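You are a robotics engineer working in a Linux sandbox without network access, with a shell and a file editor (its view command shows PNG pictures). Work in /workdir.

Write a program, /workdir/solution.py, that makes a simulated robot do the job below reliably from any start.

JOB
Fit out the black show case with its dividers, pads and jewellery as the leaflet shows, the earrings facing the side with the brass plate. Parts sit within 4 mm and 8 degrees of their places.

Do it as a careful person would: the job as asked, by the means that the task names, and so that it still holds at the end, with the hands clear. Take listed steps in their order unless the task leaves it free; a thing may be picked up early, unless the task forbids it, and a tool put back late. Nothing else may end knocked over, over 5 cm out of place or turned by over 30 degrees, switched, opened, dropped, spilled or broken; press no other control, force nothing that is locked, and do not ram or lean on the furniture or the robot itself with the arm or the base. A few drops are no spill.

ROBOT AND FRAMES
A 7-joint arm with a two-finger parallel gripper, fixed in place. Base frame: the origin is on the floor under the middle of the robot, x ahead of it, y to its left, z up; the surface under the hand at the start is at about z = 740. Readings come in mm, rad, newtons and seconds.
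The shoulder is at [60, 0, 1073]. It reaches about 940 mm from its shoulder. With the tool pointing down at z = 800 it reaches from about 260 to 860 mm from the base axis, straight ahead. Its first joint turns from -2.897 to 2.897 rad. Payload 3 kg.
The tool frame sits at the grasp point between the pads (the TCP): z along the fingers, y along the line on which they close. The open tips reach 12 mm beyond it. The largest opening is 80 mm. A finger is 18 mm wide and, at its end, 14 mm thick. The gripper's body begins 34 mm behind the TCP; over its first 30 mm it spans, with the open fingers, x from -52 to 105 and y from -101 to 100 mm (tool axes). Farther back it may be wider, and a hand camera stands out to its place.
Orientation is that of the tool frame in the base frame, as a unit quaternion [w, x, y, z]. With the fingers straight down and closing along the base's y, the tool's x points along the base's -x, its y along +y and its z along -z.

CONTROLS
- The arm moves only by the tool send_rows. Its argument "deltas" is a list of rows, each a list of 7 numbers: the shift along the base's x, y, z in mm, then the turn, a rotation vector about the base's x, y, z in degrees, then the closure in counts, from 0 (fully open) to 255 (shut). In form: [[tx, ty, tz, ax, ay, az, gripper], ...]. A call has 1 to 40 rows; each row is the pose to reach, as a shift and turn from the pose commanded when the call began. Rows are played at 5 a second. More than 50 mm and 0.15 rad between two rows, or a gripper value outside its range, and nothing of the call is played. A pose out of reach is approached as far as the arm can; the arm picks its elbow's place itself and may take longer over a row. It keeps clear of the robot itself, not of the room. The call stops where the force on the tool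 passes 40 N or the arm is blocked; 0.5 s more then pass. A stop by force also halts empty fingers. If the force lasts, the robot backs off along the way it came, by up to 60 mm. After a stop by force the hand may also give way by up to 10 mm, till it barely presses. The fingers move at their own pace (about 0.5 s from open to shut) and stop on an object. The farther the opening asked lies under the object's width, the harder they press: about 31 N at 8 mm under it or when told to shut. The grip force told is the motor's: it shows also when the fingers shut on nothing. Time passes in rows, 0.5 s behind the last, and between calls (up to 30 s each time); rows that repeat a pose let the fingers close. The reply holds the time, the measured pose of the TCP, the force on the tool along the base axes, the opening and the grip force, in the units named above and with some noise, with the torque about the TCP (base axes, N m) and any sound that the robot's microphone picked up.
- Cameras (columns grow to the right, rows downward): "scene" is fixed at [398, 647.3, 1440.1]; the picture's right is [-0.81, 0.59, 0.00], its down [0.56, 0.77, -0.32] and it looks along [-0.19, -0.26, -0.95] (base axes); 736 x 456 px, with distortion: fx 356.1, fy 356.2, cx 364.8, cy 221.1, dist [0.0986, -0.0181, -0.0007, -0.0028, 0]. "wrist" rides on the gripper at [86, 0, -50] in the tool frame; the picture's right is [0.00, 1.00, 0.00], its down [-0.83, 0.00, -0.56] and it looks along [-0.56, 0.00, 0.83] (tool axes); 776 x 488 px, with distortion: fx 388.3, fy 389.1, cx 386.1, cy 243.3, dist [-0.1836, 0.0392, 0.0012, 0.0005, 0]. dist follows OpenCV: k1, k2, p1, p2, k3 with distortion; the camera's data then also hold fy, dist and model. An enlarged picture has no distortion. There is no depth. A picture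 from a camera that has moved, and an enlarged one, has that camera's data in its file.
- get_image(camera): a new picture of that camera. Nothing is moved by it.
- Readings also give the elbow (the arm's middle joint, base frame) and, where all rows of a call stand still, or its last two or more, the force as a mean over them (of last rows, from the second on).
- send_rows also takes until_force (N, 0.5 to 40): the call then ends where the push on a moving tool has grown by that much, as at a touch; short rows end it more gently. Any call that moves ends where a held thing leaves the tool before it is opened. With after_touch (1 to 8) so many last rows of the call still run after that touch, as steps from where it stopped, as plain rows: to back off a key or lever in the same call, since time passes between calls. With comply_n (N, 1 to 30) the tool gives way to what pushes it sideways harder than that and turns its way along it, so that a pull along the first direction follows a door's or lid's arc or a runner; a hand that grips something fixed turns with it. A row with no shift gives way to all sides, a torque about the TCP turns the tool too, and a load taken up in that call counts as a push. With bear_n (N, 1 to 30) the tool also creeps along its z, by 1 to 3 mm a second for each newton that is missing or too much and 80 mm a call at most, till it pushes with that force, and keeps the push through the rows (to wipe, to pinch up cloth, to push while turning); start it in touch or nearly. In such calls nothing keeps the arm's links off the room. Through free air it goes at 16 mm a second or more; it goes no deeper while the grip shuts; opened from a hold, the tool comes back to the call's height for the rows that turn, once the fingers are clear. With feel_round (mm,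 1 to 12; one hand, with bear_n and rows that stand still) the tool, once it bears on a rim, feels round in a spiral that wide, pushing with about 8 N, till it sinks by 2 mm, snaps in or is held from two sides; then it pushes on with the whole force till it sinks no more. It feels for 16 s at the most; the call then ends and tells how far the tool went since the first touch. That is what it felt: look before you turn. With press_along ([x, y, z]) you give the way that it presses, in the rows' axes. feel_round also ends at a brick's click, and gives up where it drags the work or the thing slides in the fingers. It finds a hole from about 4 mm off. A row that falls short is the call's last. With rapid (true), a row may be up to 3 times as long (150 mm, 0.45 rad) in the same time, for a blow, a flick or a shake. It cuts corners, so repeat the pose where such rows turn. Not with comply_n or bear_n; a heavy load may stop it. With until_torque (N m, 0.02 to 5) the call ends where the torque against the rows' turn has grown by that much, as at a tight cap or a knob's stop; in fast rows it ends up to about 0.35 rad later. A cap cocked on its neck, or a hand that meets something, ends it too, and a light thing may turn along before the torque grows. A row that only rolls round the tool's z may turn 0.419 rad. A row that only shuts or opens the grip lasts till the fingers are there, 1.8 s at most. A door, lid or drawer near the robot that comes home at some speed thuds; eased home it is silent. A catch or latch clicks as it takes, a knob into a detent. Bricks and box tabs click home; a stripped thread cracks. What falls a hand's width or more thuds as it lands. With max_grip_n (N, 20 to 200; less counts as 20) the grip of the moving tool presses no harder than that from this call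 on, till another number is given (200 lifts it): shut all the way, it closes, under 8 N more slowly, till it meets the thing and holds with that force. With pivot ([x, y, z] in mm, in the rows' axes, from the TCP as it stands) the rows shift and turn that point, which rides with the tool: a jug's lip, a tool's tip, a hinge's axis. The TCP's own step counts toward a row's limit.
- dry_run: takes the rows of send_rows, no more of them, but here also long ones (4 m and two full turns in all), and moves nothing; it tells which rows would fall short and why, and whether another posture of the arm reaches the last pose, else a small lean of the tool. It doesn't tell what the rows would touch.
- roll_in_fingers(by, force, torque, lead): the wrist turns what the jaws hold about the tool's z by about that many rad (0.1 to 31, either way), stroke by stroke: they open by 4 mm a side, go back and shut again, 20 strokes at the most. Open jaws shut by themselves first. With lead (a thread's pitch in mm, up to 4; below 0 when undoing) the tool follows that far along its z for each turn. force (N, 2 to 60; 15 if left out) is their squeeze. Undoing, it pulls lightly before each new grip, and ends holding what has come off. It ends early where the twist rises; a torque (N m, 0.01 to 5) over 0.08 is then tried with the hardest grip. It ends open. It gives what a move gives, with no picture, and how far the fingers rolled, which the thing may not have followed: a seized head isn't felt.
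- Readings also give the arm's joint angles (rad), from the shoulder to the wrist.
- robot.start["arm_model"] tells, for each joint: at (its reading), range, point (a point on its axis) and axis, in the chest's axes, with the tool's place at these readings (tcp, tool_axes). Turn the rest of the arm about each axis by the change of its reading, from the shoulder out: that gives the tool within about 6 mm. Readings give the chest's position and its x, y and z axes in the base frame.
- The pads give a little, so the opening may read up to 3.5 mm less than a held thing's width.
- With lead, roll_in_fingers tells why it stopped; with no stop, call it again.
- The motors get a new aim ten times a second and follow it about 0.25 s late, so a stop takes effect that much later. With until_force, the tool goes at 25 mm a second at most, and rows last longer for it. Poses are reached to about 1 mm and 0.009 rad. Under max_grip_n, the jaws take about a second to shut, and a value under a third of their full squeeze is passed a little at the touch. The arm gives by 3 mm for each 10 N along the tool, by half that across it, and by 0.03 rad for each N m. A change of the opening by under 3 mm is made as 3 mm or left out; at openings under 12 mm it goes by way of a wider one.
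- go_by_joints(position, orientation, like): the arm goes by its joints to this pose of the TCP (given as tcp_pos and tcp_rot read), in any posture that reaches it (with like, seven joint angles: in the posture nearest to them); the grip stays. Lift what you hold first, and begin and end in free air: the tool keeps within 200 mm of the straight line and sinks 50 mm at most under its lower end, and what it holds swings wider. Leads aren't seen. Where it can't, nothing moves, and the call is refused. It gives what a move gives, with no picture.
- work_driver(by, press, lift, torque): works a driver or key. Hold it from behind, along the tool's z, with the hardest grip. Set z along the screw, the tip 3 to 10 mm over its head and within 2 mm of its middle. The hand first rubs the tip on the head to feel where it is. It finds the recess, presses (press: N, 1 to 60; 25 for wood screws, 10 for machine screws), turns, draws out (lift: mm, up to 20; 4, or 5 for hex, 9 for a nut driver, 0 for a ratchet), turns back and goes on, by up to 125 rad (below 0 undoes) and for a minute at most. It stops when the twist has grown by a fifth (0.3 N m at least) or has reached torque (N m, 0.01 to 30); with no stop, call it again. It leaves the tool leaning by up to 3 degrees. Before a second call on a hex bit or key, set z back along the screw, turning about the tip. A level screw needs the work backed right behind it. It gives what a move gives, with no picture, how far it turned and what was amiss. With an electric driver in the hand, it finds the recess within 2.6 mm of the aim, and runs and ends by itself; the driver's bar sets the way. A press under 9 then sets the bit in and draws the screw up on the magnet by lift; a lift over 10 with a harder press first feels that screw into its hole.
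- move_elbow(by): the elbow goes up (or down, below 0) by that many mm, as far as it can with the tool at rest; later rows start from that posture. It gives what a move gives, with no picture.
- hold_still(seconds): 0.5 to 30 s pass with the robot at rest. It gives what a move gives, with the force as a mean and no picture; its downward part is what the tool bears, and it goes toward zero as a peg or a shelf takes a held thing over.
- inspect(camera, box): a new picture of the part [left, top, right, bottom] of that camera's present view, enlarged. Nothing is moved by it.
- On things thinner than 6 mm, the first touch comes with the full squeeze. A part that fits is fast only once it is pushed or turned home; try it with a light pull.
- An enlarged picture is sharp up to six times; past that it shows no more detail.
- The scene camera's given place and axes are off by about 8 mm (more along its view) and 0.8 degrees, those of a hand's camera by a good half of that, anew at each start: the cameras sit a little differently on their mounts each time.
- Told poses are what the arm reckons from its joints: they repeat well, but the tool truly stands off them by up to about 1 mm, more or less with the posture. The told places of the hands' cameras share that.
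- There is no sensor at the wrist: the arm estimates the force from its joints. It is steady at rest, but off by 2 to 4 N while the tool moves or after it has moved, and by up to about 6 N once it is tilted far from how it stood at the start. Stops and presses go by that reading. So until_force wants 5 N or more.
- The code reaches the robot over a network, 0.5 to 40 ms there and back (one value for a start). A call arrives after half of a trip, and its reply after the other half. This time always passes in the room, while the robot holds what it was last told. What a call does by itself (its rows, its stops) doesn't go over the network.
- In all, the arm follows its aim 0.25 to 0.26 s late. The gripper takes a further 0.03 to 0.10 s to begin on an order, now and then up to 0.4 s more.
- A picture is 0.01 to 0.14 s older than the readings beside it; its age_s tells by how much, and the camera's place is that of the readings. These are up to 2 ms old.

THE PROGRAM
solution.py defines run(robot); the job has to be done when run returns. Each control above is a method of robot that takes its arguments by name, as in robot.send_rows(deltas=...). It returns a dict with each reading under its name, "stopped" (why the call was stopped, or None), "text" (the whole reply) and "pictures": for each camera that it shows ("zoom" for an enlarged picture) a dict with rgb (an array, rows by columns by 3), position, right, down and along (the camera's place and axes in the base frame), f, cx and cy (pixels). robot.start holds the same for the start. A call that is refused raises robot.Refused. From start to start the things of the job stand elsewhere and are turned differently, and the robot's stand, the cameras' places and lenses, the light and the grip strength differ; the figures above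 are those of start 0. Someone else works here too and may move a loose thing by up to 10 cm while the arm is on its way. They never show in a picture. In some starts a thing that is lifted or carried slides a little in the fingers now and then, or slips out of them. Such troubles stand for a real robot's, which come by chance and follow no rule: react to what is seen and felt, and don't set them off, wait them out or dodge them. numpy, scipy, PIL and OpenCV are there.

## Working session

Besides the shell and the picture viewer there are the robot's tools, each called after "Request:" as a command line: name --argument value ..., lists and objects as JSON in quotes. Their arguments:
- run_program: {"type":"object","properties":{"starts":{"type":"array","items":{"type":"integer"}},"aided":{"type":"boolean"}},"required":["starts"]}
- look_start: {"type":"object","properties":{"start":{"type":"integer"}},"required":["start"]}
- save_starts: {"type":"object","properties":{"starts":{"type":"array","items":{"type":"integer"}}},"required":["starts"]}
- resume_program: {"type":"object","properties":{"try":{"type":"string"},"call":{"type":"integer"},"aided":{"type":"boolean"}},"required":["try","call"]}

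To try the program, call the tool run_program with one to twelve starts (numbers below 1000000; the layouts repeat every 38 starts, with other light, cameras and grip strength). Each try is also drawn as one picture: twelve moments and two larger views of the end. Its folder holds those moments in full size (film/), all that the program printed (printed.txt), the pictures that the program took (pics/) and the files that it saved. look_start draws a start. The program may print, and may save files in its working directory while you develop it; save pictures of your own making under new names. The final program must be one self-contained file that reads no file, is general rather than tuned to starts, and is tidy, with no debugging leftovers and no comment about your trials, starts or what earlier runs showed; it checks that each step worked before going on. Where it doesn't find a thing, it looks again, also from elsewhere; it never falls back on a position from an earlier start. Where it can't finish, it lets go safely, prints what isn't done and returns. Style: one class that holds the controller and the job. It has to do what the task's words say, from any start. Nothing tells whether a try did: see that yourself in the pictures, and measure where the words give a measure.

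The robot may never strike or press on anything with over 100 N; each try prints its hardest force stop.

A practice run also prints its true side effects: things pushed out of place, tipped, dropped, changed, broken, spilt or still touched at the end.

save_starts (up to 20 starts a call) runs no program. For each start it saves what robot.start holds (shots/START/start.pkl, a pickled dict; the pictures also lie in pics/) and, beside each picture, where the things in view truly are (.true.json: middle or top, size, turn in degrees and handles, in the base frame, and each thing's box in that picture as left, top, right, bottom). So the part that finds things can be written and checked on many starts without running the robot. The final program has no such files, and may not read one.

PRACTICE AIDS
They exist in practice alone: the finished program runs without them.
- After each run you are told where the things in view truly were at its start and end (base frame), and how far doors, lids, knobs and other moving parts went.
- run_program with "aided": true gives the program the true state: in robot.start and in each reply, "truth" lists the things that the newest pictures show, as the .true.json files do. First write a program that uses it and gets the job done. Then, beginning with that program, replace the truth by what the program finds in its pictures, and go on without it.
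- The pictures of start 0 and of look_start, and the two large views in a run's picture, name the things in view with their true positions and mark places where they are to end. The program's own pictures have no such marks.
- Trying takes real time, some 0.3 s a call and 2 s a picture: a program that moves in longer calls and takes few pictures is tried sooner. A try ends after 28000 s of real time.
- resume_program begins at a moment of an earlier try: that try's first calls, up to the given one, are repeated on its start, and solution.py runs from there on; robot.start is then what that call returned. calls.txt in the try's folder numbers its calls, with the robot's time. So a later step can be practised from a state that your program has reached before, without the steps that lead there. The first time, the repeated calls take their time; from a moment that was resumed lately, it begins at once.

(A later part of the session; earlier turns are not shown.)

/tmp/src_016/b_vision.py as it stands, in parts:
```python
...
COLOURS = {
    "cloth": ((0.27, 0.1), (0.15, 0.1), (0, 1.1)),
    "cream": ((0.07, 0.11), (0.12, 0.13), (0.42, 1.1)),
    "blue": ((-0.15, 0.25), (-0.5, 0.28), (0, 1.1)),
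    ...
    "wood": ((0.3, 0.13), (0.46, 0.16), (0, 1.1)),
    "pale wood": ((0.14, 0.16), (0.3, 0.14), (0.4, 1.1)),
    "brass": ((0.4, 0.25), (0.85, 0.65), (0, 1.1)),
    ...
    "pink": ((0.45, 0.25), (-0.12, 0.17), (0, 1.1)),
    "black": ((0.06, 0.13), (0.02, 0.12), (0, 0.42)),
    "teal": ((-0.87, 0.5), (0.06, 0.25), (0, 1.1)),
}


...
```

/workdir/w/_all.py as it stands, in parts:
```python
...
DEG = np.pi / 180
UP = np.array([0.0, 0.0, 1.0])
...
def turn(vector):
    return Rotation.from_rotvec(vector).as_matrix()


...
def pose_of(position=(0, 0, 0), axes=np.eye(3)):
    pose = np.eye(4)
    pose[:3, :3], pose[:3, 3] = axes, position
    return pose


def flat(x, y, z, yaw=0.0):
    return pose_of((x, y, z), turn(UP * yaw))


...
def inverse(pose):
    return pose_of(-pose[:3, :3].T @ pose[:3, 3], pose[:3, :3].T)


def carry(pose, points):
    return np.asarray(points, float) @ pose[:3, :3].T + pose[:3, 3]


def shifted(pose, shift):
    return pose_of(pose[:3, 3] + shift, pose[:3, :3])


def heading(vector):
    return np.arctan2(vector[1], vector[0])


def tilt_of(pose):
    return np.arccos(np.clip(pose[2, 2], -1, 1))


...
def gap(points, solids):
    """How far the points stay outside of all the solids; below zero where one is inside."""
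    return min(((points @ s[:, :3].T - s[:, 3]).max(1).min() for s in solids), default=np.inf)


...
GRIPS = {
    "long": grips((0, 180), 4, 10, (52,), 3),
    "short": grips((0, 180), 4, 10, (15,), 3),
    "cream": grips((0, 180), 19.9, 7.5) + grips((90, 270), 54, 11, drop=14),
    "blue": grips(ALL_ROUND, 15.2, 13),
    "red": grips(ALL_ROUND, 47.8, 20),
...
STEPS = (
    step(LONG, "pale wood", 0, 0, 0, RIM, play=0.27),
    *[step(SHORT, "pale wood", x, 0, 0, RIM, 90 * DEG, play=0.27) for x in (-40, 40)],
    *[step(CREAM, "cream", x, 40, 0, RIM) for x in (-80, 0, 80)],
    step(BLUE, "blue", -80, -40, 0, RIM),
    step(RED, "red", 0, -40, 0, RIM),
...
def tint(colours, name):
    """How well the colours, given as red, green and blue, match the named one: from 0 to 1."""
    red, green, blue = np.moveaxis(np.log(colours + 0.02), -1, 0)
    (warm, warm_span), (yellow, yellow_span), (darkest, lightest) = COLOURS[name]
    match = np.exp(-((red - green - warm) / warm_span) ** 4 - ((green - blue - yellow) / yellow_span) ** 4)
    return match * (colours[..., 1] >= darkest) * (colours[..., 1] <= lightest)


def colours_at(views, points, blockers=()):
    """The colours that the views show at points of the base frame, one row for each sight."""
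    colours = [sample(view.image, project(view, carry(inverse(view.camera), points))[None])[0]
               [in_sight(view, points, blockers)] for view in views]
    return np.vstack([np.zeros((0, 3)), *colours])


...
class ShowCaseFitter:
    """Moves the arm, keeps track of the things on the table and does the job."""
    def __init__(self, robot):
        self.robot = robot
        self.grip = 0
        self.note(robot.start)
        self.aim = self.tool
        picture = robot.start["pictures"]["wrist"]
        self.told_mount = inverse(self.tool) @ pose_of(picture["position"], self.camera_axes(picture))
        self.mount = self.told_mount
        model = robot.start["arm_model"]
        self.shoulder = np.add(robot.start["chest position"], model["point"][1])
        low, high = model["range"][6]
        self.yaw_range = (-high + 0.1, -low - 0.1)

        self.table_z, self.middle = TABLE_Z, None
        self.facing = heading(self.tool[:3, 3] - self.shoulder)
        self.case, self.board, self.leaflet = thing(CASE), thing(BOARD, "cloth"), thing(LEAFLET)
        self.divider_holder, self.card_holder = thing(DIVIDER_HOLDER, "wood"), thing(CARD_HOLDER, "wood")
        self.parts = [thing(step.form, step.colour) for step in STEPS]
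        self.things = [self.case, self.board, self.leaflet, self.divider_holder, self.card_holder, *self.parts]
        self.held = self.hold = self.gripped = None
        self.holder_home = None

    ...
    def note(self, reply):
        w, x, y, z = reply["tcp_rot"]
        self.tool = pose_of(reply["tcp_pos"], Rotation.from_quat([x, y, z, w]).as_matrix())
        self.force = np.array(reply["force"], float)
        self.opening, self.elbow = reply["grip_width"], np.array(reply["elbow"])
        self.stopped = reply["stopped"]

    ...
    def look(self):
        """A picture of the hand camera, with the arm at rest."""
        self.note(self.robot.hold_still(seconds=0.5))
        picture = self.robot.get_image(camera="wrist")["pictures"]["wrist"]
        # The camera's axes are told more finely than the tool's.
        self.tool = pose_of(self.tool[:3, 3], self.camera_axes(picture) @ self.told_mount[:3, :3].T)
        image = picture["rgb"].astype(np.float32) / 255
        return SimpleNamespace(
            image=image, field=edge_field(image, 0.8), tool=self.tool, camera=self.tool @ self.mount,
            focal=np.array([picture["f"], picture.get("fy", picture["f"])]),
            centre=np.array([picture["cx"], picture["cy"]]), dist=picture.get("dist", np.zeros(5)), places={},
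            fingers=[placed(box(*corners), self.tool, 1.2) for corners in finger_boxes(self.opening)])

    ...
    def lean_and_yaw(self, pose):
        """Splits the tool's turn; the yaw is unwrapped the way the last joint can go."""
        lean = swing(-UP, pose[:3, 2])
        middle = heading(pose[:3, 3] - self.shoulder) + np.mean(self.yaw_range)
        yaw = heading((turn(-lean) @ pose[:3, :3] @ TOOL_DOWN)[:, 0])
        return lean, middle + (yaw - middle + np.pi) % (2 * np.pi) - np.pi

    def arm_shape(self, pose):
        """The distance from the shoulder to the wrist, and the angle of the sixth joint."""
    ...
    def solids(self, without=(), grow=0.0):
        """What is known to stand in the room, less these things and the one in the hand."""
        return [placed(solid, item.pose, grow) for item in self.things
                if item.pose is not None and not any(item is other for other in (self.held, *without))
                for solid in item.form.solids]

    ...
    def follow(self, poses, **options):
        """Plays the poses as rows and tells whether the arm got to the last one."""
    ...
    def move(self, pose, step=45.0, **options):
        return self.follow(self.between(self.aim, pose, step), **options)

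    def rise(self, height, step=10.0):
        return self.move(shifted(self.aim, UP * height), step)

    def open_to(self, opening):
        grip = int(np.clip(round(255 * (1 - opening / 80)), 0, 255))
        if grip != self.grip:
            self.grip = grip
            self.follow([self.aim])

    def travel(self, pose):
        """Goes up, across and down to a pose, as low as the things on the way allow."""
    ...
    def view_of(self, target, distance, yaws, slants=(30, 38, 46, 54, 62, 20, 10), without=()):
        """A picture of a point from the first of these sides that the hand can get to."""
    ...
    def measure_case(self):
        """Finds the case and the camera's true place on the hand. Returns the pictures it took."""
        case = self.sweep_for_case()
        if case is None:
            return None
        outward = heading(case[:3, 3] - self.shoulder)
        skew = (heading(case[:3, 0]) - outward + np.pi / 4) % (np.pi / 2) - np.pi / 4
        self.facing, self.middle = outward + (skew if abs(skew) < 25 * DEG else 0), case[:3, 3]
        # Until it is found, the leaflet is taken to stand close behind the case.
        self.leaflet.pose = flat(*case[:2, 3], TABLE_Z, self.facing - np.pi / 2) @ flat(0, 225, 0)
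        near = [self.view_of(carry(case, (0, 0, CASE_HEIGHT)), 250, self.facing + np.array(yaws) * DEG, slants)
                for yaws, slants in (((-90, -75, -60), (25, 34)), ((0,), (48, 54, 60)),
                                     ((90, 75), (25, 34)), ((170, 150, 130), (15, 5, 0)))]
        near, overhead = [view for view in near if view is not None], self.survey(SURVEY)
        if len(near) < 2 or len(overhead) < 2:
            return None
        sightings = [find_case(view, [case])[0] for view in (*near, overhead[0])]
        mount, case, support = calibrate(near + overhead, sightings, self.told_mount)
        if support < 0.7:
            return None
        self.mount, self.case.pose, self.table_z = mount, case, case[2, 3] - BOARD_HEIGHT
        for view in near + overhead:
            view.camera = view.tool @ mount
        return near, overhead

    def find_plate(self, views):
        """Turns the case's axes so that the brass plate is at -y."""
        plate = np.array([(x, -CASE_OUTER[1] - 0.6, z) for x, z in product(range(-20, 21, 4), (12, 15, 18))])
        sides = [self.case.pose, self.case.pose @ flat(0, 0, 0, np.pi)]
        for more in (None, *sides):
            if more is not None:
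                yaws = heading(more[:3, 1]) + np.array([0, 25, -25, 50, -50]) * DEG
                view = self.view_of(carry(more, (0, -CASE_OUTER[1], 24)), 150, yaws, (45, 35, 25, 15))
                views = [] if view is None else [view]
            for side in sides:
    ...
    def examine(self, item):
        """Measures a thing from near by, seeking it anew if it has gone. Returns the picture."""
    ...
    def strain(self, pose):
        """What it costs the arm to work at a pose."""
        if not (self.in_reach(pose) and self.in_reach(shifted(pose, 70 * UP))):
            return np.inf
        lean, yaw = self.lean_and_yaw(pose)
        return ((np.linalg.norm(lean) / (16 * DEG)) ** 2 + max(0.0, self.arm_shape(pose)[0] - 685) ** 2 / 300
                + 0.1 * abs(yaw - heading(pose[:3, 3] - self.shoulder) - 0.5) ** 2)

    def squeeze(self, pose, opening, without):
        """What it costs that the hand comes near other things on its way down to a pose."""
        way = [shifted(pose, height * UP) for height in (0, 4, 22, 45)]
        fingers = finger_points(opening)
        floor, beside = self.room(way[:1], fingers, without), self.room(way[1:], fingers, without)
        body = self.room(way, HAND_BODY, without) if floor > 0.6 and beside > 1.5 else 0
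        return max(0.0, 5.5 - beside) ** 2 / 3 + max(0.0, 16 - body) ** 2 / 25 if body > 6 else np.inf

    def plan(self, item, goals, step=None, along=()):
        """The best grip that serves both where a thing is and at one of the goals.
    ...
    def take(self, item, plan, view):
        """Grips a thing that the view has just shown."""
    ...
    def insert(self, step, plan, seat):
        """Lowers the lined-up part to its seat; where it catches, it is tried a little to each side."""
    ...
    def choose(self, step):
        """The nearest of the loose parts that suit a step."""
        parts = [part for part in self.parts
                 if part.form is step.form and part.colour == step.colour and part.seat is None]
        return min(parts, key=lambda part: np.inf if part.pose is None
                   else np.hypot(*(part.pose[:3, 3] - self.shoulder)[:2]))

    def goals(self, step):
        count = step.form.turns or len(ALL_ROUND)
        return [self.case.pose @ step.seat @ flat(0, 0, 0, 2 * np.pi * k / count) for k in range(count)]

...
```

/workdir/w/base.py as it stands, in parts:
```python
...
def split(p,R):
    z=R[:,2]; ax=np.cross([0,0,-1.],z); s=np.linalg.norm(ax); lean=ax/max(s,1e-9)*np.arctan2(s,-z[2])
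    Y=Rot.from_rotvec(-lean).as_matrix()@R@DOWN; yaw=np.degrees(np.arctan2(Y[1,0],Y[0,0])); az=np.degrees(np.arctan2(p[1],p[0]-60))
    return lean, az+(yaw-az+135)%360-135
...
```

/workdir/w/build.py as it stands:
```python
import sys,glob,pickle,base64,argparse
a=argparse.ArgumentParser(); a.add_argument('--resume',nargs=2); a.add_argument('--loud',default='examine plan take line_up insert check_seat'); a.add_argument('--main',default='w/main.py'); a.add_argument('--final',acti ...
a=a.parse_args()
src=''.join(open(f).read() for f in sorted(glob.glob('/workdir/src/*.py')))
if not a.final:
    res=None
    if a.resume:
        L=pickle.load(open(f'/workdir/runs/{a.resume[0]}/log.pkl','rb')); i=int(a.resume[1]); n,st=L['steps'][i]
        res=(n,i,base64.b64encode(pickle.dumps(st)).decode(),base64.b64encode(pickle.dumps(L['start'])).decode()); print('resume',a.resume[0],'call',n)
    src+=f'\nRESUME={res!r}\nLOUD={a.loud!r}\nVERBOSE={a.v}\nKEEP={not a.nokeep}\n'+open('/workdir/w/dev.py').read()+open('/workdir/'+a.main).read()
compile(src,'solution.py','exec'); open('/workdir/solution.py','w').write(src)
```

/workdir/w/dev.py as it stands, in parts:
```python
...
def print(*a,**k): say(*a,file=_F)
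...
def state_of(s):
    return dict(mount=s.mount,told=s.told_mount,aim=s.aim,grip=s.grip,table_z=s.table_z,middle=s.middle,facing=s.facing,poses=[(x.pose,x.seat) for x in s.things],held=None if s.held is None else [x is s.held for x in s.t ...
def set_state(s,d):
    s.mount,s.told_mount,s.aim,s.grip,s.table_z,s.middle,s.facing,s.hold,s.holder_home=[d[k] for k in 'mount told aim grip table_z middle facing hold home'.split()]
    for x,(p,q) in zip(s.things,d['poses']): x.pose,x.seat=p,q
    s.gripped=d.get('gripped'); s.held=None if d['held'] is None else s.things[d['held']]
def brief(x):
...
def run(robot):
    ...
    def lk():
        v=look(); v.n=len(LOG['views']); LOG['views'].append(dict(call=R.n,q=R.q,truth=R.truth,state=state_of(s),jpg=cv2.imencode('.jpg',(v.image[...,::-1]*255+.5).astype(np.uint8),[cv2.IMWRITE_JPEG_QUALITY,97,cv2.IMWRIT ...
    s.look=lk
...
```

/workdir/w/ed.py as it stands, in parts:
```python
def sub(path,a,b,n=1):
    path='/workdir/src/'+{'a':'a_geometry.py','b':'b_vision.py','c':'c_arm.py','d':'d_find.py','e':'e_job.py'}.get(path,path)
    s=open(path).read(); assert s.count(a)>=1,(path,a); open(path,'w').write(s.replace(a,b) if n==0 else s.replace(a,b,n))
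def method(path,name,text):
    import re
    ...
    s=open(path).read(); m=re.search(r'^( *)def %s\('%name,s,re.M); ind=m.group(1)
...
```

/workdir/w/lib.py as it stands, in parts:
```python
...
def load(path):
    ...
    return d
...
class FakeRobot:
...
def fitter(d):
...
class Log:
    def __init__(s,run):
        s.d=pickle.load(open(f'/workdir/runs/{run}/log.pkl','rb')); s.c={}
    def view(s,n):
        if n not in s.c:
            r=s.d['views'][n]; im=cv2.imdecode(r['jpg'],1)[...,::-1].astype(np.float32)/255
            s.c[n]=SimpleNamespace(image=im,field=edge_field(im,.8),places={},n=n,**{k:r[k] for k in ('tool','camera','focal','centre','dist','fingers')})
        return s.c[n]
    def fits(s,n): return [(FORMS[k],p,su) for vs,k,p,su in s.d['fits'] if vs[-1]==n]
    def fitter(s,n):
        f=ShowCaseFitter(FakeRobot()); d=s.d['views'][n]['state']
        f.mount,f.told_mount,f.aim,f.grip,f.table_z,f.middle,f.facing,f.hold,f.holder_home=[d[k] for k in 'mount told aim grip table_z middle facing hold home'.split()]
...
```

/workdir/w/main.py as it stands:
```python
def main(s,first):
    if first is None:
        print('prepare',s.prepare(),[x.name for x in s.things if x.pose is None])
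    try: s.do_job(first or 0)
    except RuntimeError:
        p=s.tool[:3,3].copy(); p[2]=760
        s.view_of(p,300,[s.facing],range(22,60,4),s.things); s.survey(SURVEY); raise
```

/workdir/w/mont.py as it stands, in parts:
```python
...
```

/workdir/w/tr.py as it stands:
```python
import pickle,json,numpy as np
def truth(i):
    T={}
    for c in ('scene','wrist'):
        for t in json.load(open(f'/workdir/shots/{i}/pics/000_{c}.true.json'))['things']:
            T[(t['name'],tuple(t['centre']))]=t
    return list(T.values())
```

View /workdir/w/m.png

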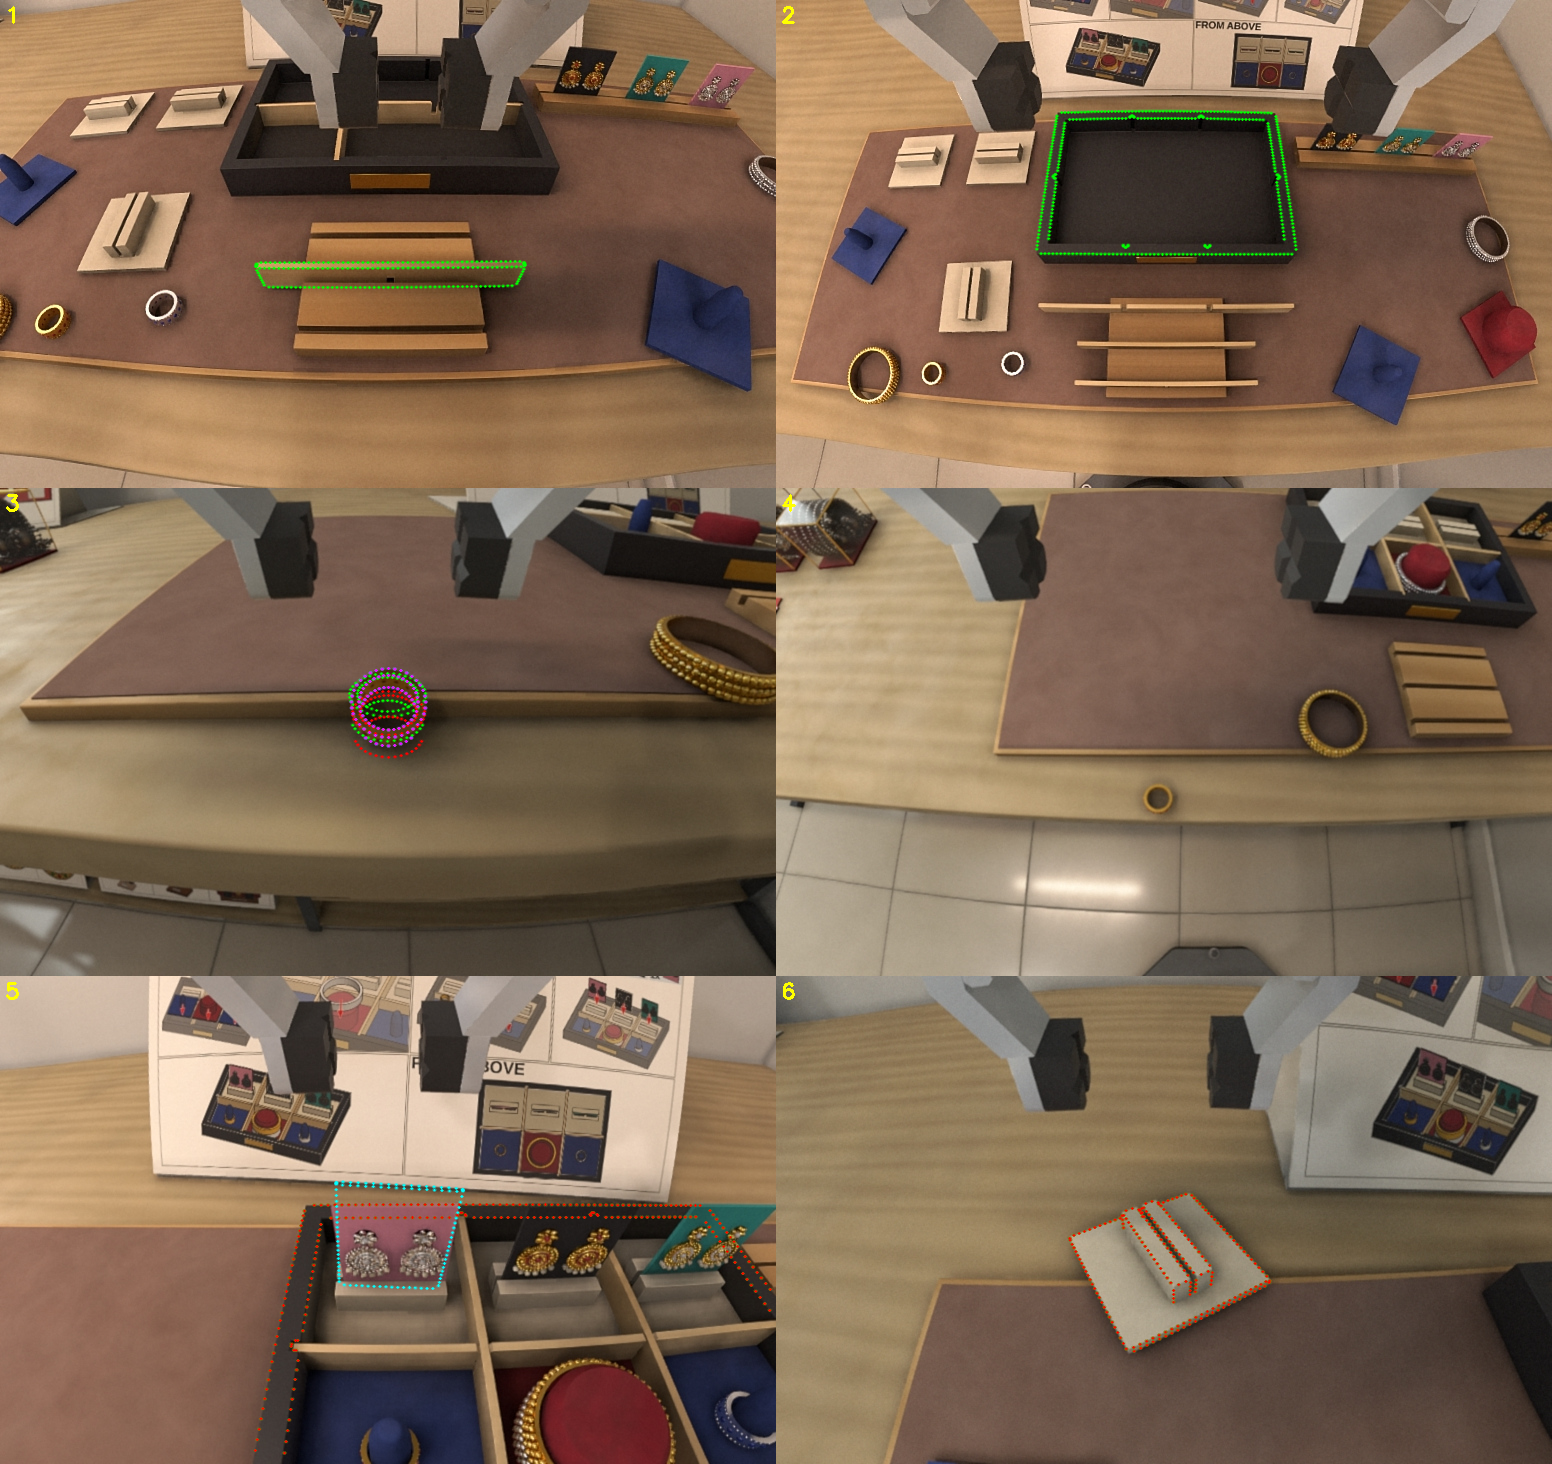

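```bash
cd /workdir; export OMP_NUM_THREADS=1; cat > w/t25.py <<'EOF'
import sys,glob; sys.path.insert(0,'/workdir/w')
from lib import *
from tr import truth
def chroma(c):
    c=np.log(np.median(c,0)+.02); return np.array([c[0]-c[1],c[1]-c[2],np.exp(c[1])])
R=[]
for run in sorted(glob.glob('runs/01[67]_*')):
    run=run[5:]; L=Log(run)
    vs=[v for v,k,p,su in L.d['fits'] if k=='board'][0]
    f=L.fitter(vs[-1]+1); views=[L.view(n) for n in vs]
    for v in views: v.camera=v.tool@f.mount
    T=[t for n in vs for t in L.d['views'][n]['truth'] if 'cream' in t['name'] and t['tilt']==0]
    cream=np.vstack([carry(flat(*t['centre'][:2],t['foot_top_z'][0]+5,t['yaw']*DEG),[(x,y,0) for x in(-25,0,25) for y in (-28,28)]) for t in T])
    cloth=carry(f.board.pose,[(x,y,9) for x in range(-400,401,20) for y in range(-150,151,20)])
    case=carry(f.case.pose,[(x,y,6) for x in range(-90,91,20) for y in range(-50,51,20)])
    long=carry(f.parts[0].pose,[(x,0,22) for x in range(-110,111,10)])
    red=carry(f.parts[7].pose,[(x,y,38) for x in(-8,0,8) for y in (-8,0,8)]); blue=carry(f.parts[6].pose,[(x,y,5) for x in(-28,28) for y in (-28,0,28)])
    r=[chroma(colours_at(views,p)) for p in (cloth,case,cream,long,red,blue)]; R.append(r); print(run[-3:],*r)
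R=np.array(R)
for k,n in enumerate('cloth case cream long red blue'.split()):
    print(n,'mean',R[:,k].mean(0),'sd',R[:,k].std(0),'| vs cloth',(R[:,k,:2]-R[:,0,:2]).std(0),np.log(R[:,k,2]/R[:,0,2]).std().round(2),'| vs case',(R[:,k,:2]-R[:,1,:2]).std(0))
EOF
python w/t25.py; cat > /tmp/t.py <<'EOF'
import sys; sys.path.insert(0,'/workdir/w')
from lib import *
L=Log('017_start165'); f=L.fitter(40); it=f.choose(STEPS[5]); print(it.pose.round(2),tilt_of(it.pose)/DEG)
for g in GRIPS['cream']:
    t=it.pose@g.pose; s=f.strain(t)
    if s<np.inf:
        print('grip',g.width,heading(g.pose[:3,0])/DEG,'lean',np.arccos(-g.pose[2,2])/DEG,'strain %.1f'%s,f.arm_shape(t),'sq',f.squeeze(t,g.width+7,[it]),[(round(f.strain(go@g.pose),1),round(f.squeeze(shifted(go,g.drop*UP)@g.pose,g.width+5,[it]),1)) for go in f.goals(STEPS[5])])
EOF
python /tmp/t.py
```

```text
114 [0.29 0.21 0.32] [0.09 0.09 0.2 ] [0.12 0.21 0.78] [0.19 0.35 0.73] [ 1.03 -0.05  0.17] [-0.15 -0.45  0.22]
115 [0.32 0.19 0.28] [0.12 0.09 0.18] [0.15 0.21 0.73] [0.22 0.33 0.64] [ 1.07 -0.02  0.14] [-0.1  -0.44  0.28]
117 [0.23 0.14 0.31] [0.07 0.03 0.2 ] [0.09 0.15 0.78] [0.16 0.3  0.71] [ 1.02 -0.1   0.16] [-0.14 -0.51  0.23]
118 [0.28 0.15 0.32] [0.09 0.05 0.19] [0.11 0.16 0.75] [0.19 0.3  0.71] [ 1.06 -0.07  0.17] [-0.12 -0.49  0.29]
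120 [0.32 0.18 0.28] [0.12 0.08 0.16] [0.14 0.19 0.68] [0.21 0.33 0.6 ] [ 1.03 -0.07  0.14] [-0.1  -0.49  0.25]
124 [0.23 0.12 0.35] [ 0.04 -0.01  0.2 ] [0.07 0.12 0.85] [0.15 0.26 0.76] [ 0.99 -0.12  0.17] [-0.2  -0.54  0.32]
125 [0.24 0.13 0.28] [0.06 0.01 0.17] [0.09 0.14 0.68] [0.16 0.26 0.62] [ 1.01 -0.1   0.16] [-0.17 -0.52  0.2 ]
127 [0.22 0.15 0.3 ] [0.02 0.03 0.19] [0.07 0.15 0.67] [0.14 0.27 0.64] [ 1.   -0.11  0.15] [-0.2  -0.53  0.21]
131 [0.22 0.12 0.32] [0.02 0.   0.2 ] [0.06 0.12 0.78] [0.14 0.26 0.74] [ 1.   -0.12  0.17] [-0.2  -0.51  0.31]
134 [0.2  0.11 0.27] [ 0.   -0.    0.17] [0.05 0.12 0.68] [0.12 0.24 0.61] [ 0.99 -0.15  0.14] [-0.19 -0.55  0.24]
139 [0.3  0.22 0.31] [0.11 0.11 0.19] [0.13 0.22 0.76] [0.2  0.33 0.7 ] [ 1.05 -0.02  0.15] [-0.13 -0.44  0.29]
146 [0.3  0.16 0.29] [0.11 0.05 0.18] [0.13 0.17 0.72] [0.2  0.31 0.67] [ 1.02 -0.08  0.16] [-0.08 -0.53  0.21]
153 [0.3  0.16 0.33] [0.11 0.06 0.2 ] [0.13 0.17 0.81] [0.19 0.29 0.74] [ 1.06 -0.05  0.18] [-0.15 -0.48  0.24]
155 [0.22 0.13 0.37] [0.05 0.03 0.24] [0.06 0.14 0.95] [0.15 0.29 0.86] [ 0.94 -0.05  0.2 ] [-0.16 -0.49  0.28]
157 [0.26 0.2  0.36] [0.07 0.09 0.22] [0.1  0.21 0.86] [0.17 0.33 0.78] [ 1.02 -0.02  0.18] [-0.14 -0.45  0.34]
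159 [0.29 0.19 0.29] [0.1  0.09 0.18] [0.13 0.2  0.75] [0.2  0.34 0.66] [ 1.09 -0.05  0.14] [-0.12 -0.47  0.2 ]
161 [0.29 0.22 0.29] [0.08 0.09 0.17] [0.12 0.21 0.67] [0.19 0.34 0.67] [ 1.04 -0.04  0.15] [-0.11 -0.44  0.22]
163 [0.24 0.15 0.29] [0.06 0.05 0.19] [0.08 0.16 0.75] [0.15 0.29 0.66] [ 1.02 -0.09  0.16] [-0.18 -0.5   0.2 ]
165 [0.23 0.14 0.28] [0.03 0.04 0.17] [0.08 0.15 0.64] [0.15 0.29 0.6 ] [ 1.01 -0.11  0.14] [-0.18 -0.54  0.19]
166 [0.24 0.16 0.28] [0.06 0.04 0.18] [0.09 0.17 0.69] [0.16 0.29 0.65] [ 1.   -0.08  0.14] [-0.2  -0.53  0.19]
168 [0.27 0.16 0.31] [0.08 0.09 0.21] [0.11 0.19 0.78] [0.18 0.32 0.71] [ 1.03 -0.04  0.16] [-0.12 -0.5   0.27]
169 [0.22 0.13 0.31] [0.03 0.01 0.18] [0.07 0.15 0.77] [0.14 0.3  0.72] [ 0.96 -0.09  0.17] [-0.17 -0.52  0.21]
171 [0.26 0.2  0.27] [0.08 0.08 0.16] [0.1  0.2  0.69] [0.16 0.34 0.63] [ 1.01 -0.05  0.16] [-0.13 -0.45  0.19]
173 [0.33 0.21 0.3 ] [0.15 0.1  0.19] [0.19 0.22 0.72] [0.26 0.35 0.64] [ 1.09 -0.03  0.17] [-0.07 -0.44  0.25]
cloth mean [0.26 0.16 0.3 ] sd [0.04 0.03 0.03] | vs cloth [0. 0.] 0.0 | vs case [0.01 0.01]
case mean [0.07 0.05 0.19] sd [0.04 0.04 0.02] | vs cloth [0.01 0.01] 0.04 | vs case [0. 0.]
cream mean [0.1  0.17 0.75] sd [0.03 0.03 0.07] | vs cloth [0.01 0.01] 0.04 | vs case [0.01 0.01]
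long mean [0.18 0.31 0.68] sd [0.03 0.03 0.06] | vs cloth [0.01 0.01] 0.03 | vs case [0.01 0.01]
red mean [ 1.02 -0.07  0.16] sd [0.04 0.04 0.02] | vs cloth [0.02 0.02] 0.06 | vs case [0.02 0.02]
blue mean [-0.14 -0.49  0.24] sd [0.04 0.04 0.05] | vs cloth [0.02 0.02] 0.14 | vs case [0.02 0.02]
[[ -0.28   0.95   0.1  476.26]
 [ -0.95  -0.29   0.11 687.65]
 [  0.13  -0.07   0.99 747.34]
 [  0.     0.     0.     1.  ]] 8.59754140770794
grip 19.9 180.0 lean 15.999999999999972 strain 2.0 (np.float64(700.8062921136404), np.float64(0.8727260046522398)) sq inf [(np.float64(1.3), np.float64(0.0)), (np.float64(1.2), np.float64(0.0))]
grip 19.9 180.0 lean 23.99999999999997 strain 1.9 (np.float64(678.0989230607388), np.float64(0.6083339875029513)) sq inf [(np.float64(2.6), np.float64(1.7)), (np.float64(2.4), np.float64(2.5))]
grip 19.9 180.0 lean 31.999999999999986 strain 3.2 (np.float64(659.3251797654195), np.float64(0.37742889916177047)) sq 0.1825728690143148 [(np.float64(4.4), inf), (np.float64(4.2), inf)]
grip 19.9 180.0 lean 39.99999999999999 strain 5.0 (np.float64(645.1064329333817), np.float64(0.16596497752151615)) sq 0.02051607459892962 [(np.float64(7.4), inf), (np.float64(6.4), inf)]
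grip 19.9 -7.016709298534876e-15 lean 15.999999999999972 strain 1.2 (np.float64(700.8062921136404), np.float64(0.8727260046522398)) sq inf [(np.float64(1.2), inf), (np.float64(1.3), inf)]
grip 19.9 -7.016709298534876e-15 lean 23.99999999999997 strain 1.1 (np.float64(678.0989230607388), np.float64(0.6083339875029513)) sq inf [(np.float64(2.4), inf), (np.float64(2.6), inf)]
grip 19.9 -7.016709298534876e-15 lean 31.999999999999986 strain 2.4 (np.float64(659.3251797654195), np.float64(0.37742889916177036)) sq inf [(np.float64(4.2), inf), (np.float64(4.3), inf)]
grip 19.9 -7.016709298534876e-15 lean 39.99999999999999 strain 4.1 (np.float64(645.1064329333817), np.float64(0.16596497752151604)) sq inf [(np.float64(7.3), inf), (np.float64(6.6), inf)]
```

```bash
cd /workdir; export OMP_NUM_THREADS=1; cat > w/t26.py <<'EOF'
import sys,glob; sys.path.insert(0,'/workdir/w')
from lib import *
R=[]
f=ShowCaseFitter(FakeRobot())
for run in sorted(glob.glob('runs/017_*')):
    L=Log(run[5:])
    st=L.d['start']; f.shoulder=np.add(st['chest position'],st['arm_model']['point'][1])
    for r in L.d['views']:
        p=r['tool']; q=r['q']; lean,yaw=f.lean_and_yaw(p); a=-(yaw-heading(p[:3,3]-f.shoulder))
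        arm=p[:3,3]-207*p[:3,2]-f.shoulder; e=p[:3,:3].T@arm; b=heading(-e*[1,-1,1]); b=-b
        D,j6=f.arm_shape(p)
        R.append((q[6],a,b,q[5],j6,q[4],q[2],np.linalg.norm(lean),D))
R=np.array(R); w=lambda x:(x+np.pi)%(2*np.pi)-np.pi
for lo,hi in ((0,.1),(.1,.25),(.25,.4),(.4,1)):
    m=(R[:,7]>=lo)&(R[:,7]<hi); r=R[m]
    print(lo,m.sum(),'cur',np.percentile(w(r[:,0]-r[:,1]),[1,10,50,90,99]),'plane',np.percentile(w(r[:,0]-r[:,2]),[1,10,50,90,99]),np.percentile(w(r[:,0]+r[:,2]),[10,90]),'j6',np.percentile(r[:,3]-r[:,4],[1,50,99]),'j5',np.percentile(r[:,5],[1,10,90,99]))
EOF
python w/t26.py
```

```text
0 1004 cur [-0.34 -0.13  0.02  0.2   0.34] plane [-3.1  -2.57 -0.47  2.74  3.09] [-0.13  0.2 ] j6 [-0.    0.    0.12] j5 [-0.64 -0.33  0.21  0.51]
0.1 355 cur [-0.34 -0.24 -0.    0.25  0.43] plane [-3.1  -2.09 -0.21  2.86  3.11] [-0.21  0.23] j6 [-0.    0.01  0.08] j5 [-0.56 -0.39  0.31  0.47]
0.25 30 cur [-0.52 -0.33  0.04  0.41  0.8 ] plane [-1.67 -1.15  0.38  1.16  1.7 ] [-0.26  0.37] j6 [-0.01  0.01  0.06] j5 [-0.88 -0.51  0.38  0.54]
0.4 17 cur [-0.38 -0.38 -0.02  0.35  0.54] plane [-0.03  0.46  1.11  2.74  2.78] [-0.24  0.2 ] j6 [-0.    0.04  0.09] j5 [-0.68 -0.46  0.6   0.6 ]
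```

```bash
cd /workdir; for f in runs/01[3-7]*/dev.txt; do grep -B2 -H "left the tool" $f | grep -E "left the tool|take" | sed 's/runs\///; s/\/dev.txt//; s/plan(.*)//' | cut -c1-220; done; grep -h "held 0" runs/017*/dev.txt | python -c "
import sys,re
for l in sys.stdin:
    m=re.findall(r'held (\S+) (\S+) P\((.*?)\) P\((.*?)\)',l)
    if m and float(m[0][1])>float(m[0][0])+.05: print(l.strip())
"
```

```text
015_start108-   take pale wood short  -> True shor:0.94 open 3.4 v25
015_start108:   ! call 129 stopped in row 5: the held thing left the tool; the commanded pose is now the measured one F [-0.8, -0.1, -0.9] open 0.0 
015_start78-   take cream  -> True crea:0.85 open 19.2 v35
015_start78:   ! call 173 stopped in row 5: the held thing left the tool; the commanded pose is now the measured one F [-1.0, -0.1, -1.2] open 0.0 
016_start114-   take blue  -> True blue:0.89 open 15.0 v67
016_start114:   ! call 295 stopped in row 7: the held thing left the tool; the commanded pose is now the measured one F [0.5, 0.4, 0.0] open 0.0 at [636.6, 311.3, 840.1] 
016_start120-   take cream  -> True crea:0.85 open 19.3 v38
016_start120:   ! call 183 stopped in row 5: the held thing left the tool; the commanded pose is now the measured one F [0.7, 0.1, -1.2] open 0.0 at [410.0, 540.3, 825.2] 
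016_start120-   take cream  -> True crea:0.85 open 19.6 v42
016_start120:   ! call 206 stopped in row 5: the held thing left the tool; the commanded pose is now the measured one F [-0.8, 1.3, -0.1] open 0.0 at [367.8, 574.4, 781.5] 
016_start120-   take pink card  -> True card:0.71 open 1.4 v159
016_start120:   ! call 768 stopped in row 12: the held thing left the tool; the commanded pose is now the measured one F [-0.9, 1.6, -1.2] open 0.0 at [669.7, 314.1, 914.9] 
016_start134-   take cream  -> True crea:0.85 open 19.3 v53
016_start134:   ! call 253 stopped in row 7: the held thing left the tool; the commanded pose is now the measured one F [-1.8, 2.6, -0.5] open 0.0 at [422.9, 588.4, 824.0] 
016_start139-   take blue  -> True blue:0.85 open 15.0 v59
016_start139:   ! call 286 stopped in row 9: the held thing left the tool; the commanded pose is now the measured one F [-0.6, 0.0, 0.4] open 0.0 at [399.4, 467.7, 833.2] 
017_start163-   take gold ring  -> True ring:0.39 ring:0.44 ring:0.81 ring:0.82 open 20.7 v74
017_start163:   ! call 361 stopped in row 4: the held thing left the tool; the commanded pose is now the measured one F [0.8, 0.0, -1.6] open 0.0 at [473.0, 115.1, 822.1] 
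017_start171-   take silver bangle  -> True bang:0.72 open 58.3 v62
017_start171:   ! call 292 stopped in row 5: the held thing left the tool; the commanded pose is now the measured one F [-0.8, 0.8, -0.2] open 7.9 at [690.9, -108.4, 777.0] 
held 0.784 0.841 P(0.9 0.1 -0.3 y0.00 t0.0) P(2.4 0.1 -1.2 y-0.02 t0.4)
held 0.684 0.763 P(-0.3 0.1 -0.1 y0.05 t0.2) P(5.6 0.1 -0.3 y0.06 t0.6)
held 0.798 0.849 P(-1.6 0.0 1.5 y-0.01 t3.5) P(-1.8 0.0 0.1 y-0.02 t6.0)
held 0.848 0.926 P(-0.2 -0.0 0.9 y0.03 t2.3) P(-2.9 -0.0 -0.8 y0.02 t4.4)
```

```bash
cd /workdir; cp -r src /tmp/src_017; cat > /tmp/e5.py <<'EOF'
import sys; sys.path.insert(0,'/workdir/w')
from ed import *
# white balance
sub('b','''    "cloth": ((0.27, 0.1), (0.15, 0.1), (0, 1.1)),
    "cream": ((0.07, 0.11), (0.12, 0.13), (0.42, 1.1)),''','''    "cloth": ((0.26, 0.09), (0.16, 0.09), (0, 1.1)),
    "cream": ((0.09, 0.1), (0.15, 0.11), (0.42, 1.1)),''')
sub('b','''"pale wood": ((0.14, 0.16), (0.3, 0.14), (0.4, 1.1)),''','''"pale wood": ((0.18, 0.14), (0.31, 0.13), (0.36, 1.1)),''')
sub('b','''"black": ((0.06, 0.13), (0.02, 0.12), (0, 0.42)),
    "teal": ((-0.87, 0.5), (0.06, 0.25), (0, 1.1)),
}
''','''"black": ((0.07, 0.13), (0.04, 0.12), (0, 0.42)),
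    "teal": ((-0.87, 0.5), (0.06, 0.25), (0, 1.1)),
}
CLOTH = np.array([0.395, 0.3, 0.253])
''')
sub('c','''        self.mount = self.told_mount
''','''        self.mount, self.gain = self.told_mount, np.ones(3, np.float32)
''')
sub('c','''        image = picture["rgb"].astype(np.float32) / 255
''','''        image = picture["rgb"].astype(np.float32) / 255 * self.gain
''')
sub('d','''        for view in near + overhead:
            view.camera = view.tool @ mount
        return near, overhead
''','''        for view in near + overhead:
            view.camera = view.tool @ mount
        self.balance_colours(near, overhead)
        return near, overhead

    def balance_colours(self, near, overhead):
        """Takes the light's cast out of the pictures, going by the cloth beside the case."""
        beside = [(side * x, y, 0) for side, x, y in product((1, -1), range(150, 360, 10), range(-70, 71, 10))]
        gain = np.float32(CLOTH / np.median(colours_at(overhead, carry(self.case.pose, beside)), 0))
        self.gain = self.gain * gain
        for view in near + overhead:
            view.image = view.image * gain
''')
EOF
python /tmp/e5.py; grep -n "1.1)" src/b_vision.py | head -3; sed -i 's/, 1\.1)),$/, 2)),/' src/b_vision.py; sed -i "s/return dict(mount=s.mount,/return dict(gain=s.gain,mount=s.mount,/; s/    s.gripped=d.get('gripped');/    s.gain=d.get('gain',s.gain); s.gripped=d.get('gripped');/; s/(v.image\[...,::-1\]\*255+.5).astype(np.uint8)/((v.image\/s.gain)[...,::-1]*255+.5).clip(0,255).astype(np.uint8)/" w/dev.py; grep -n "imencode" w/dev.py | cut -c1-250
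python - <<'EOF'
s=open('/workdir/w/lib.py').read()
s=s.replace("""        s.d=pickle.load(open(f'/workdir/runs/{run}/log.pkl','rb')); s.c={}
""","""        s.d=pickle.load(open(f'/workdir/runs/{run}/log.pkl','rb')); s.c={}
        s.gain=s.d['views'][-1]['state'].get('gain')
        if s.gain is None:
            s.gain=np.ones(3,np.float32); b=[v for v,k,p,su in s.d['fits'] if k=='board']
            if b:
                f=s.fitter(b[0][-1]+1); vs=[s.view(n) for n in b[0]]
                for v in vs: v.camera=v.tool@f.mount
                f.balance_colours([],vs); s.gain=f.gain; s.c={}
""")
s=s.replace("im=cv2.imdecode(r['jpg'],1)[...,::-1].astype(np.float32)/255","im=cv2.imdecode(r['jpg'],1)[...,::-1].astype(np.float32)/255*s.gain")
open('/workdir/w/lib.py','w').write(s)
EOF
export OMP_NUM_THREADS=1; python w/t25.py | tail -9
```

```text
7:    "cloth": ((0.26, 0.09), (0.16, 0.09), (0, 1.1)),
8:    "cream": ((0.09, 0.1), (0.15, 0.11), (0.42, 1.1)),
9:    "blue": ((-0.15, 0.25), (-0.5, 0.28), (0, 1.1)),
45:        v=look(); v.n=len(LOG['views']); LOG['views'].append(dict(call=R.n,q=R.q,truth=R.truth,state=state_of(s),jpg=cv2.imencode('.jpg',((v.image/s.gain)[...,::-1]*255+.5).clip(0,255).astype(np.uint8),[cv2.IMWRITE_JPEG_QUALITY,97,cv2.IMWRITE_JPEG
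169 [0.27 0.2  0.31] [0.07 0.08 0.18] [0.11 0.22 0.77] [0.19 0.37 0.72] [ 1.01 -0.02  0.17] [-0.13 -0.45  0.21]
171 [0.26 0.17 0.3 ] [0.08 0.05 0.17] [0.1  0.17 0.75] [0.16 0.31 0.69] [ 1.02 -0.07  0.17] [-0.13 -0.49  0.21]
173 [0.25 0.15 0.3 ] [0.07 0.05 0.19] [0.1  0.16 0.72] [0.17 0.3  0.64] [ 1.01 -0.08  0.17] [-0.15 -0.5   0.25]
cloth mean [0.25 0.17 0.3 ] sd [0.01 0.03 0.01] | vs cloth [0. 0.] 0.0 | vs case [0.01 0.01]
case mean [0.06 0.06 0.19] sd [0.01 0.03 0.01] | vs cloth [0.01 0.01] 0.04 | vs case [0. 0.]
cream mean [0.09 0.18 0.75] sd [0.01 0.03 0.03] | vs cloth [0.01 0.01] 0.04 | vs case [0.01 0.01]
long mean [0.16 0.31 0.68] sd [0.01 0.03 0.03] | vs cloth [0.01 0.01] 0.03 | vs case [0.01 0.02]
red mean [ 1.01 -0.06  0.16] sd [0.03 0.03 0.01] | vs cloth [0.02 0.02] 0.06 | vs case [0.03 0.02]
blue mean [-0.16 -0.49  0.24] sd [0.02 0.03 0.03] | vs cloth [0.02 0.02] 0.14 | vs case [0.02 0.02]
```

```bash
cd /workdir; cat > /tmp/e6.py <<'EOF'
import sys; sys.path.insert(0,'/workdir/w')
from ed import *
sub('b','''"cloth": ((0.26, 0.09), (0.16, 0.09), (0, 2)),''','''"cloth": ((0.26, 0.13), (0.16, 0.12), (0, 2)),''')
method('d','balance_colours','''
    def balance_colours(self, near, overhead):
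        """Takes the light's cast out of the pictures, going by the cloth round the case."""
        around = [(x, y, 0) for x, y in product(range(-400, 401, 10), range(-200, 201, 10))]
        colours = colours_at(overhead, carry(self.case.pose, around), self.solids())
        gain = np.float32(CLOTH / np.average(colours, 0, tint(colours, "cloth") + 1e-6))
        self.gain = self.gain * gain
        for view in near + overhead:
            view.image = view.image * gain
''')
EOF
python /tmp/e6.py; export OMP_NUM_THREADS=1; sed -i 's/                for v in vs: v.camera=v.tool@f.mount/                for v in vs: v.camera=v.tool@f.mount\n                for it in f.things[1:]: it.pose=None/' w/lib.py; python w/t25.py | tail -9
```

```text
169 [0.26 0.14 0.3 ] [0.07 0.02 0.18] [0.11 0.16 0.76] [0.18 0.31 0.71] [ 1.   -0.08  0.17] [-0.13 -0.51  0.21]
171 [0.27 0.16 0.3 ] [0.08 0.04 0.17] [0.11 0.16 0.74] [0.17 0.3  0.68] [ 1.02 -0.09  0.17] [-0.12 -0.5   0.21]
173 [0.31 0.16 0.25] [0.13 0.07 0.16] [0.16 0.18 0.6 ] [0.23 0.31 0.53] [ 1.05 -0.06  0.15] [-0.09 -0.48  0.21]
cloth mean [0.27 0.15 0.29] sd [0.02 0.01 0.01] | vs cloth [0. 0.] 0.0 | vs case [0.01 0.01]
case mean [0.08 0.04 0.18] sd [0.02 0.01 0.01] | vs cloth [0.01 0.01] 0.04 | vs case [0. 0.]
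cream mean [0.11 0.16 0.71] sd [0.01 0.01 0.04] | vs cloth [0.01 0.01] 0.04 | vs case [0.01 0.01]
long mean [0.18 0.29 0.65] sd [0.01 0.01 0.04] | vs cloth [0.01 0.01] 0.03 | vs case [0.01 0.02]
red mean [ 1.02 -0.08  0.15] sd [0.02 0.02 0.01] | vs cloth [0.02 0.02] 0.06 | vs case [0.03 0.02]
blue mean [-0.14 -0.51  0.23] sd [0.02 0.02 0.03] | vs cloth [0.02 0.02] 0.14 | vs case [0.02 0.02]
```

```bash
cd /workdir; cat > /tmp/e7.py <<'EOF'
import sys; sys.path.insert(0,'/workdir/w')
from ed import *
sub('d','''        gain = np.float32(CLOTH / np.average(colours, 0, tint(colours, "cloth") + 1e-6))
''','''        match = tint(colours, "cloth")
        gain = np.float32(CLOTH / np.median(colours[match >= match.max() / 2], 0))
''')
sub('b','''"cloth": ((0.26, 0.13), (0.16, 0.12), (0, 2)),''','''"cloth": ((0.26, 0.13), (0.16, 0.12), (0, 0.55)),''')
EOF
python /tmp/e7.py; export OMP_NUM_THREADS=1; python w/t25.py | tail -8
```

```text
171 [0.26 0.16 0.3 ] [0.08 0.04 0.18] [0.11 0.16 0.75] [0.17 0.3  0.69] [ 1.02 -0.08  0.17] [-0.13 -0.5   0.21]
173 [0.25 0.16 0.29] [0.07 0.06 0.19] [0.1  0.17 0.7 ] [0.17 0.3  0.63] [ 1.01 -0.07  0.17] [-0.15 -0.49  0.24]
cloth mean [0.26 0.15 0.3 ] sd [0.01 0.01 0.  ] | vs cloth [0. 0.] 0.0 | vs case [0.01 0.01]
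case mean [0.07 0.04 0.18] sd [0.01 0.01 0.01] | vs cloth [0.01 0.01] 0.04 | vs case [0. 0.]
cream mean [0.1  0.16 0.73] sd [0.01 0.01 0.03] | vs cloth [0.01 0.01] 0.04 | vs case [0.01 0.01]
long mean [0.17 0.29 0.67] sd [0.01 0.01 0.02] | vs cloth [0.01 0.01] 0.03 | vs case [0.01 0.02]
red mean [ 1.01 -0.08  0.16] sd [0.02 0.01 0.01] | vs cloth [0.02 0.02] 0.06 | vs case [0.03 0.02]
blue mean [-0.15 -0.5   0.24] sd [0.02 0.02 0.03] | vs cloth [0.02 0.02] 0.14 | vs case [0.02 0.02]
```

```bash
cd /workdir; cat > w/main_e1.py <<'EOF'
def tr(s,key,near=None):
    s.look(); ts=[t for t in s.robot.truth if key in t['name']]
    if near is not None: ts=sorted(ts,key=lambda t:np.linalg.norm(np.array(t['centre'][:2])-near[:2]))
    return ts[0] if ts else None
def fmt(t): return None if t is None else (t['centre'],t['yaw'],t['tilt'],t['foot_top_z'])
def tool_at(Q,d,phi,o,side):
    y=np.cos(phi)*d+np.sin(phi)*UP; z=np.sin(phi)*d-np.cos(phi)*UP
    return pose_of(Q+o/2*y-12*z,np.c_[np.cross(side*y,z),side*y,z])
def lay(s,item,place,tilt):
    # place: level pose of the standing part; tilt about its x
    p=place@pose_of((0,0,1.0),turn([tilt,0,0]))@inverse(s.hold)
    s.travel(shifted(p,20*UP)); s.move(p,3,until_force=6); s.held=None; s.open_to(78); s.robot.hold_still(seconds=1); s.rise(50); item.pose=None
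def scoop(s,key,c,d,w,phi,o,extra,zq=None,end=60*DEG):
    E=c-d*w/2; side=max((1,-1),key=lambda k:-s.strain(tool_at(E,d,phi,o,k)))
    zb=s.table_z+9; s.open_to(o)
    Q=np.array([*(E-4*d)[:2],zb+14*np.sin(phi)+.4 if zq is None else zb+zq])
    s.travel(shifted(tool_at(Q,d,phi,o,side),12*UP))
    if zq is None:
        s.move(shifted(tool_at(Q,d,phi,o,side),-4*UP),1,until_force=5); s.note(s.robot.hold_still(seconds=.5))
        dz=s.tool[2,3]-tool_at(Q,d,phi,o,side)[2,3]; print('  touch dz',dz,s.force); Q[2]+=dz+.5
    s.follow([tool_at(Q,d,phi,o,side)]*2)
    Q=Q+5.5*d; s.move(tool_at(Q,d,phi,o,side),1); print('  pushed',fmt(tr(s,key,c)),s.force,s.tool[2,3]-s.aim[2,3])
    for a,b in ((0,.15),(.15,.4),(.4,.7),(.7,end)):
        s.follow([tool_at(Q+w*((1-np.cos(t))*d+np.sin(t)*UP)+extra*t*d,d,phi,o,side) for t in np.linspace(a,b,9)[1:]])
        print('  arc %.0f'%(b/DEG),fmt(tr(s,key,c)),s.force)
    for k in np.linspace(o,0,6)[1:]: s.open_to(k)
    print('  shut',s.opening,fmt(tr(s,key,c)))
    if s.opening>.5:
        s.rise(10); t=tr(s,key,c); print('  lifted',s.opening,fmt(t),carry(inverse(s.tool),t['centre']))
        s.move(shifted(s.aim,-10*UP),2,until_force=5)
        # lay it back
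        s.move(shifted(s.aim,-d*w*.15),2); 
    s.open_to(78); s.robot.hold_still(seconds=1); s.rise(60)
def free_place(s,r):
    best=max(((x,y) for x in range(-330,331,15) for y in range(-110,0,15)),key=lambda p:gap(carry(s.board.pose,[(*p,12)]),s.solids([s.board])))
    print('place',best,gap(carry(s.board.pose,[(*best,12)]),s.solids([s.board])))
    return s.board.pose@flat(*best,9)
def main(s,first):
    place=free_place(s,0)
    for st,key,w in ((STEPS[14],'teal',64),(STEPS[1],'short',22)):
        item=s.choose(st); v=s.examine(item); plan=s.plan(item,[place@flat(0,0,0,a) for a in (0,np.pi)][:1]); s.take(item,plan,v); s.rise(14,3)
        lay(s,item,place,-14*DEG)
        for phi,o,extra in ((0,30,12),(0,30,40),(4,30,20),(8,30,20)):
            s.view_of(place[:3,3],260,[s.facing],range(22,60,4),s.things); t=tr(s,key,place[:3,3]); print(key,'phi',phi,'extra',extra,fmt(t))
            if t is None: break
            d=place[:3,1]*-1; yaw=t['yaw']*DEG; d2=np.array([-np.sin(yaw),np.cos(yaw),0]); d=d2*np.sign(d2@d)
            c=np.array(t['centre']); 
            scoop(s,key,c,d,w,phi*DEG,80 if phi==0 and w>30 else 45 if w<30 else 80,extra*w/64)
        place=place@flat(0,60,0)
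EOF
python w/build.py --main w/main_e1.py --resume 017_start161 0 --loud "take"
```

```text
resume 017_start161 call 32
```

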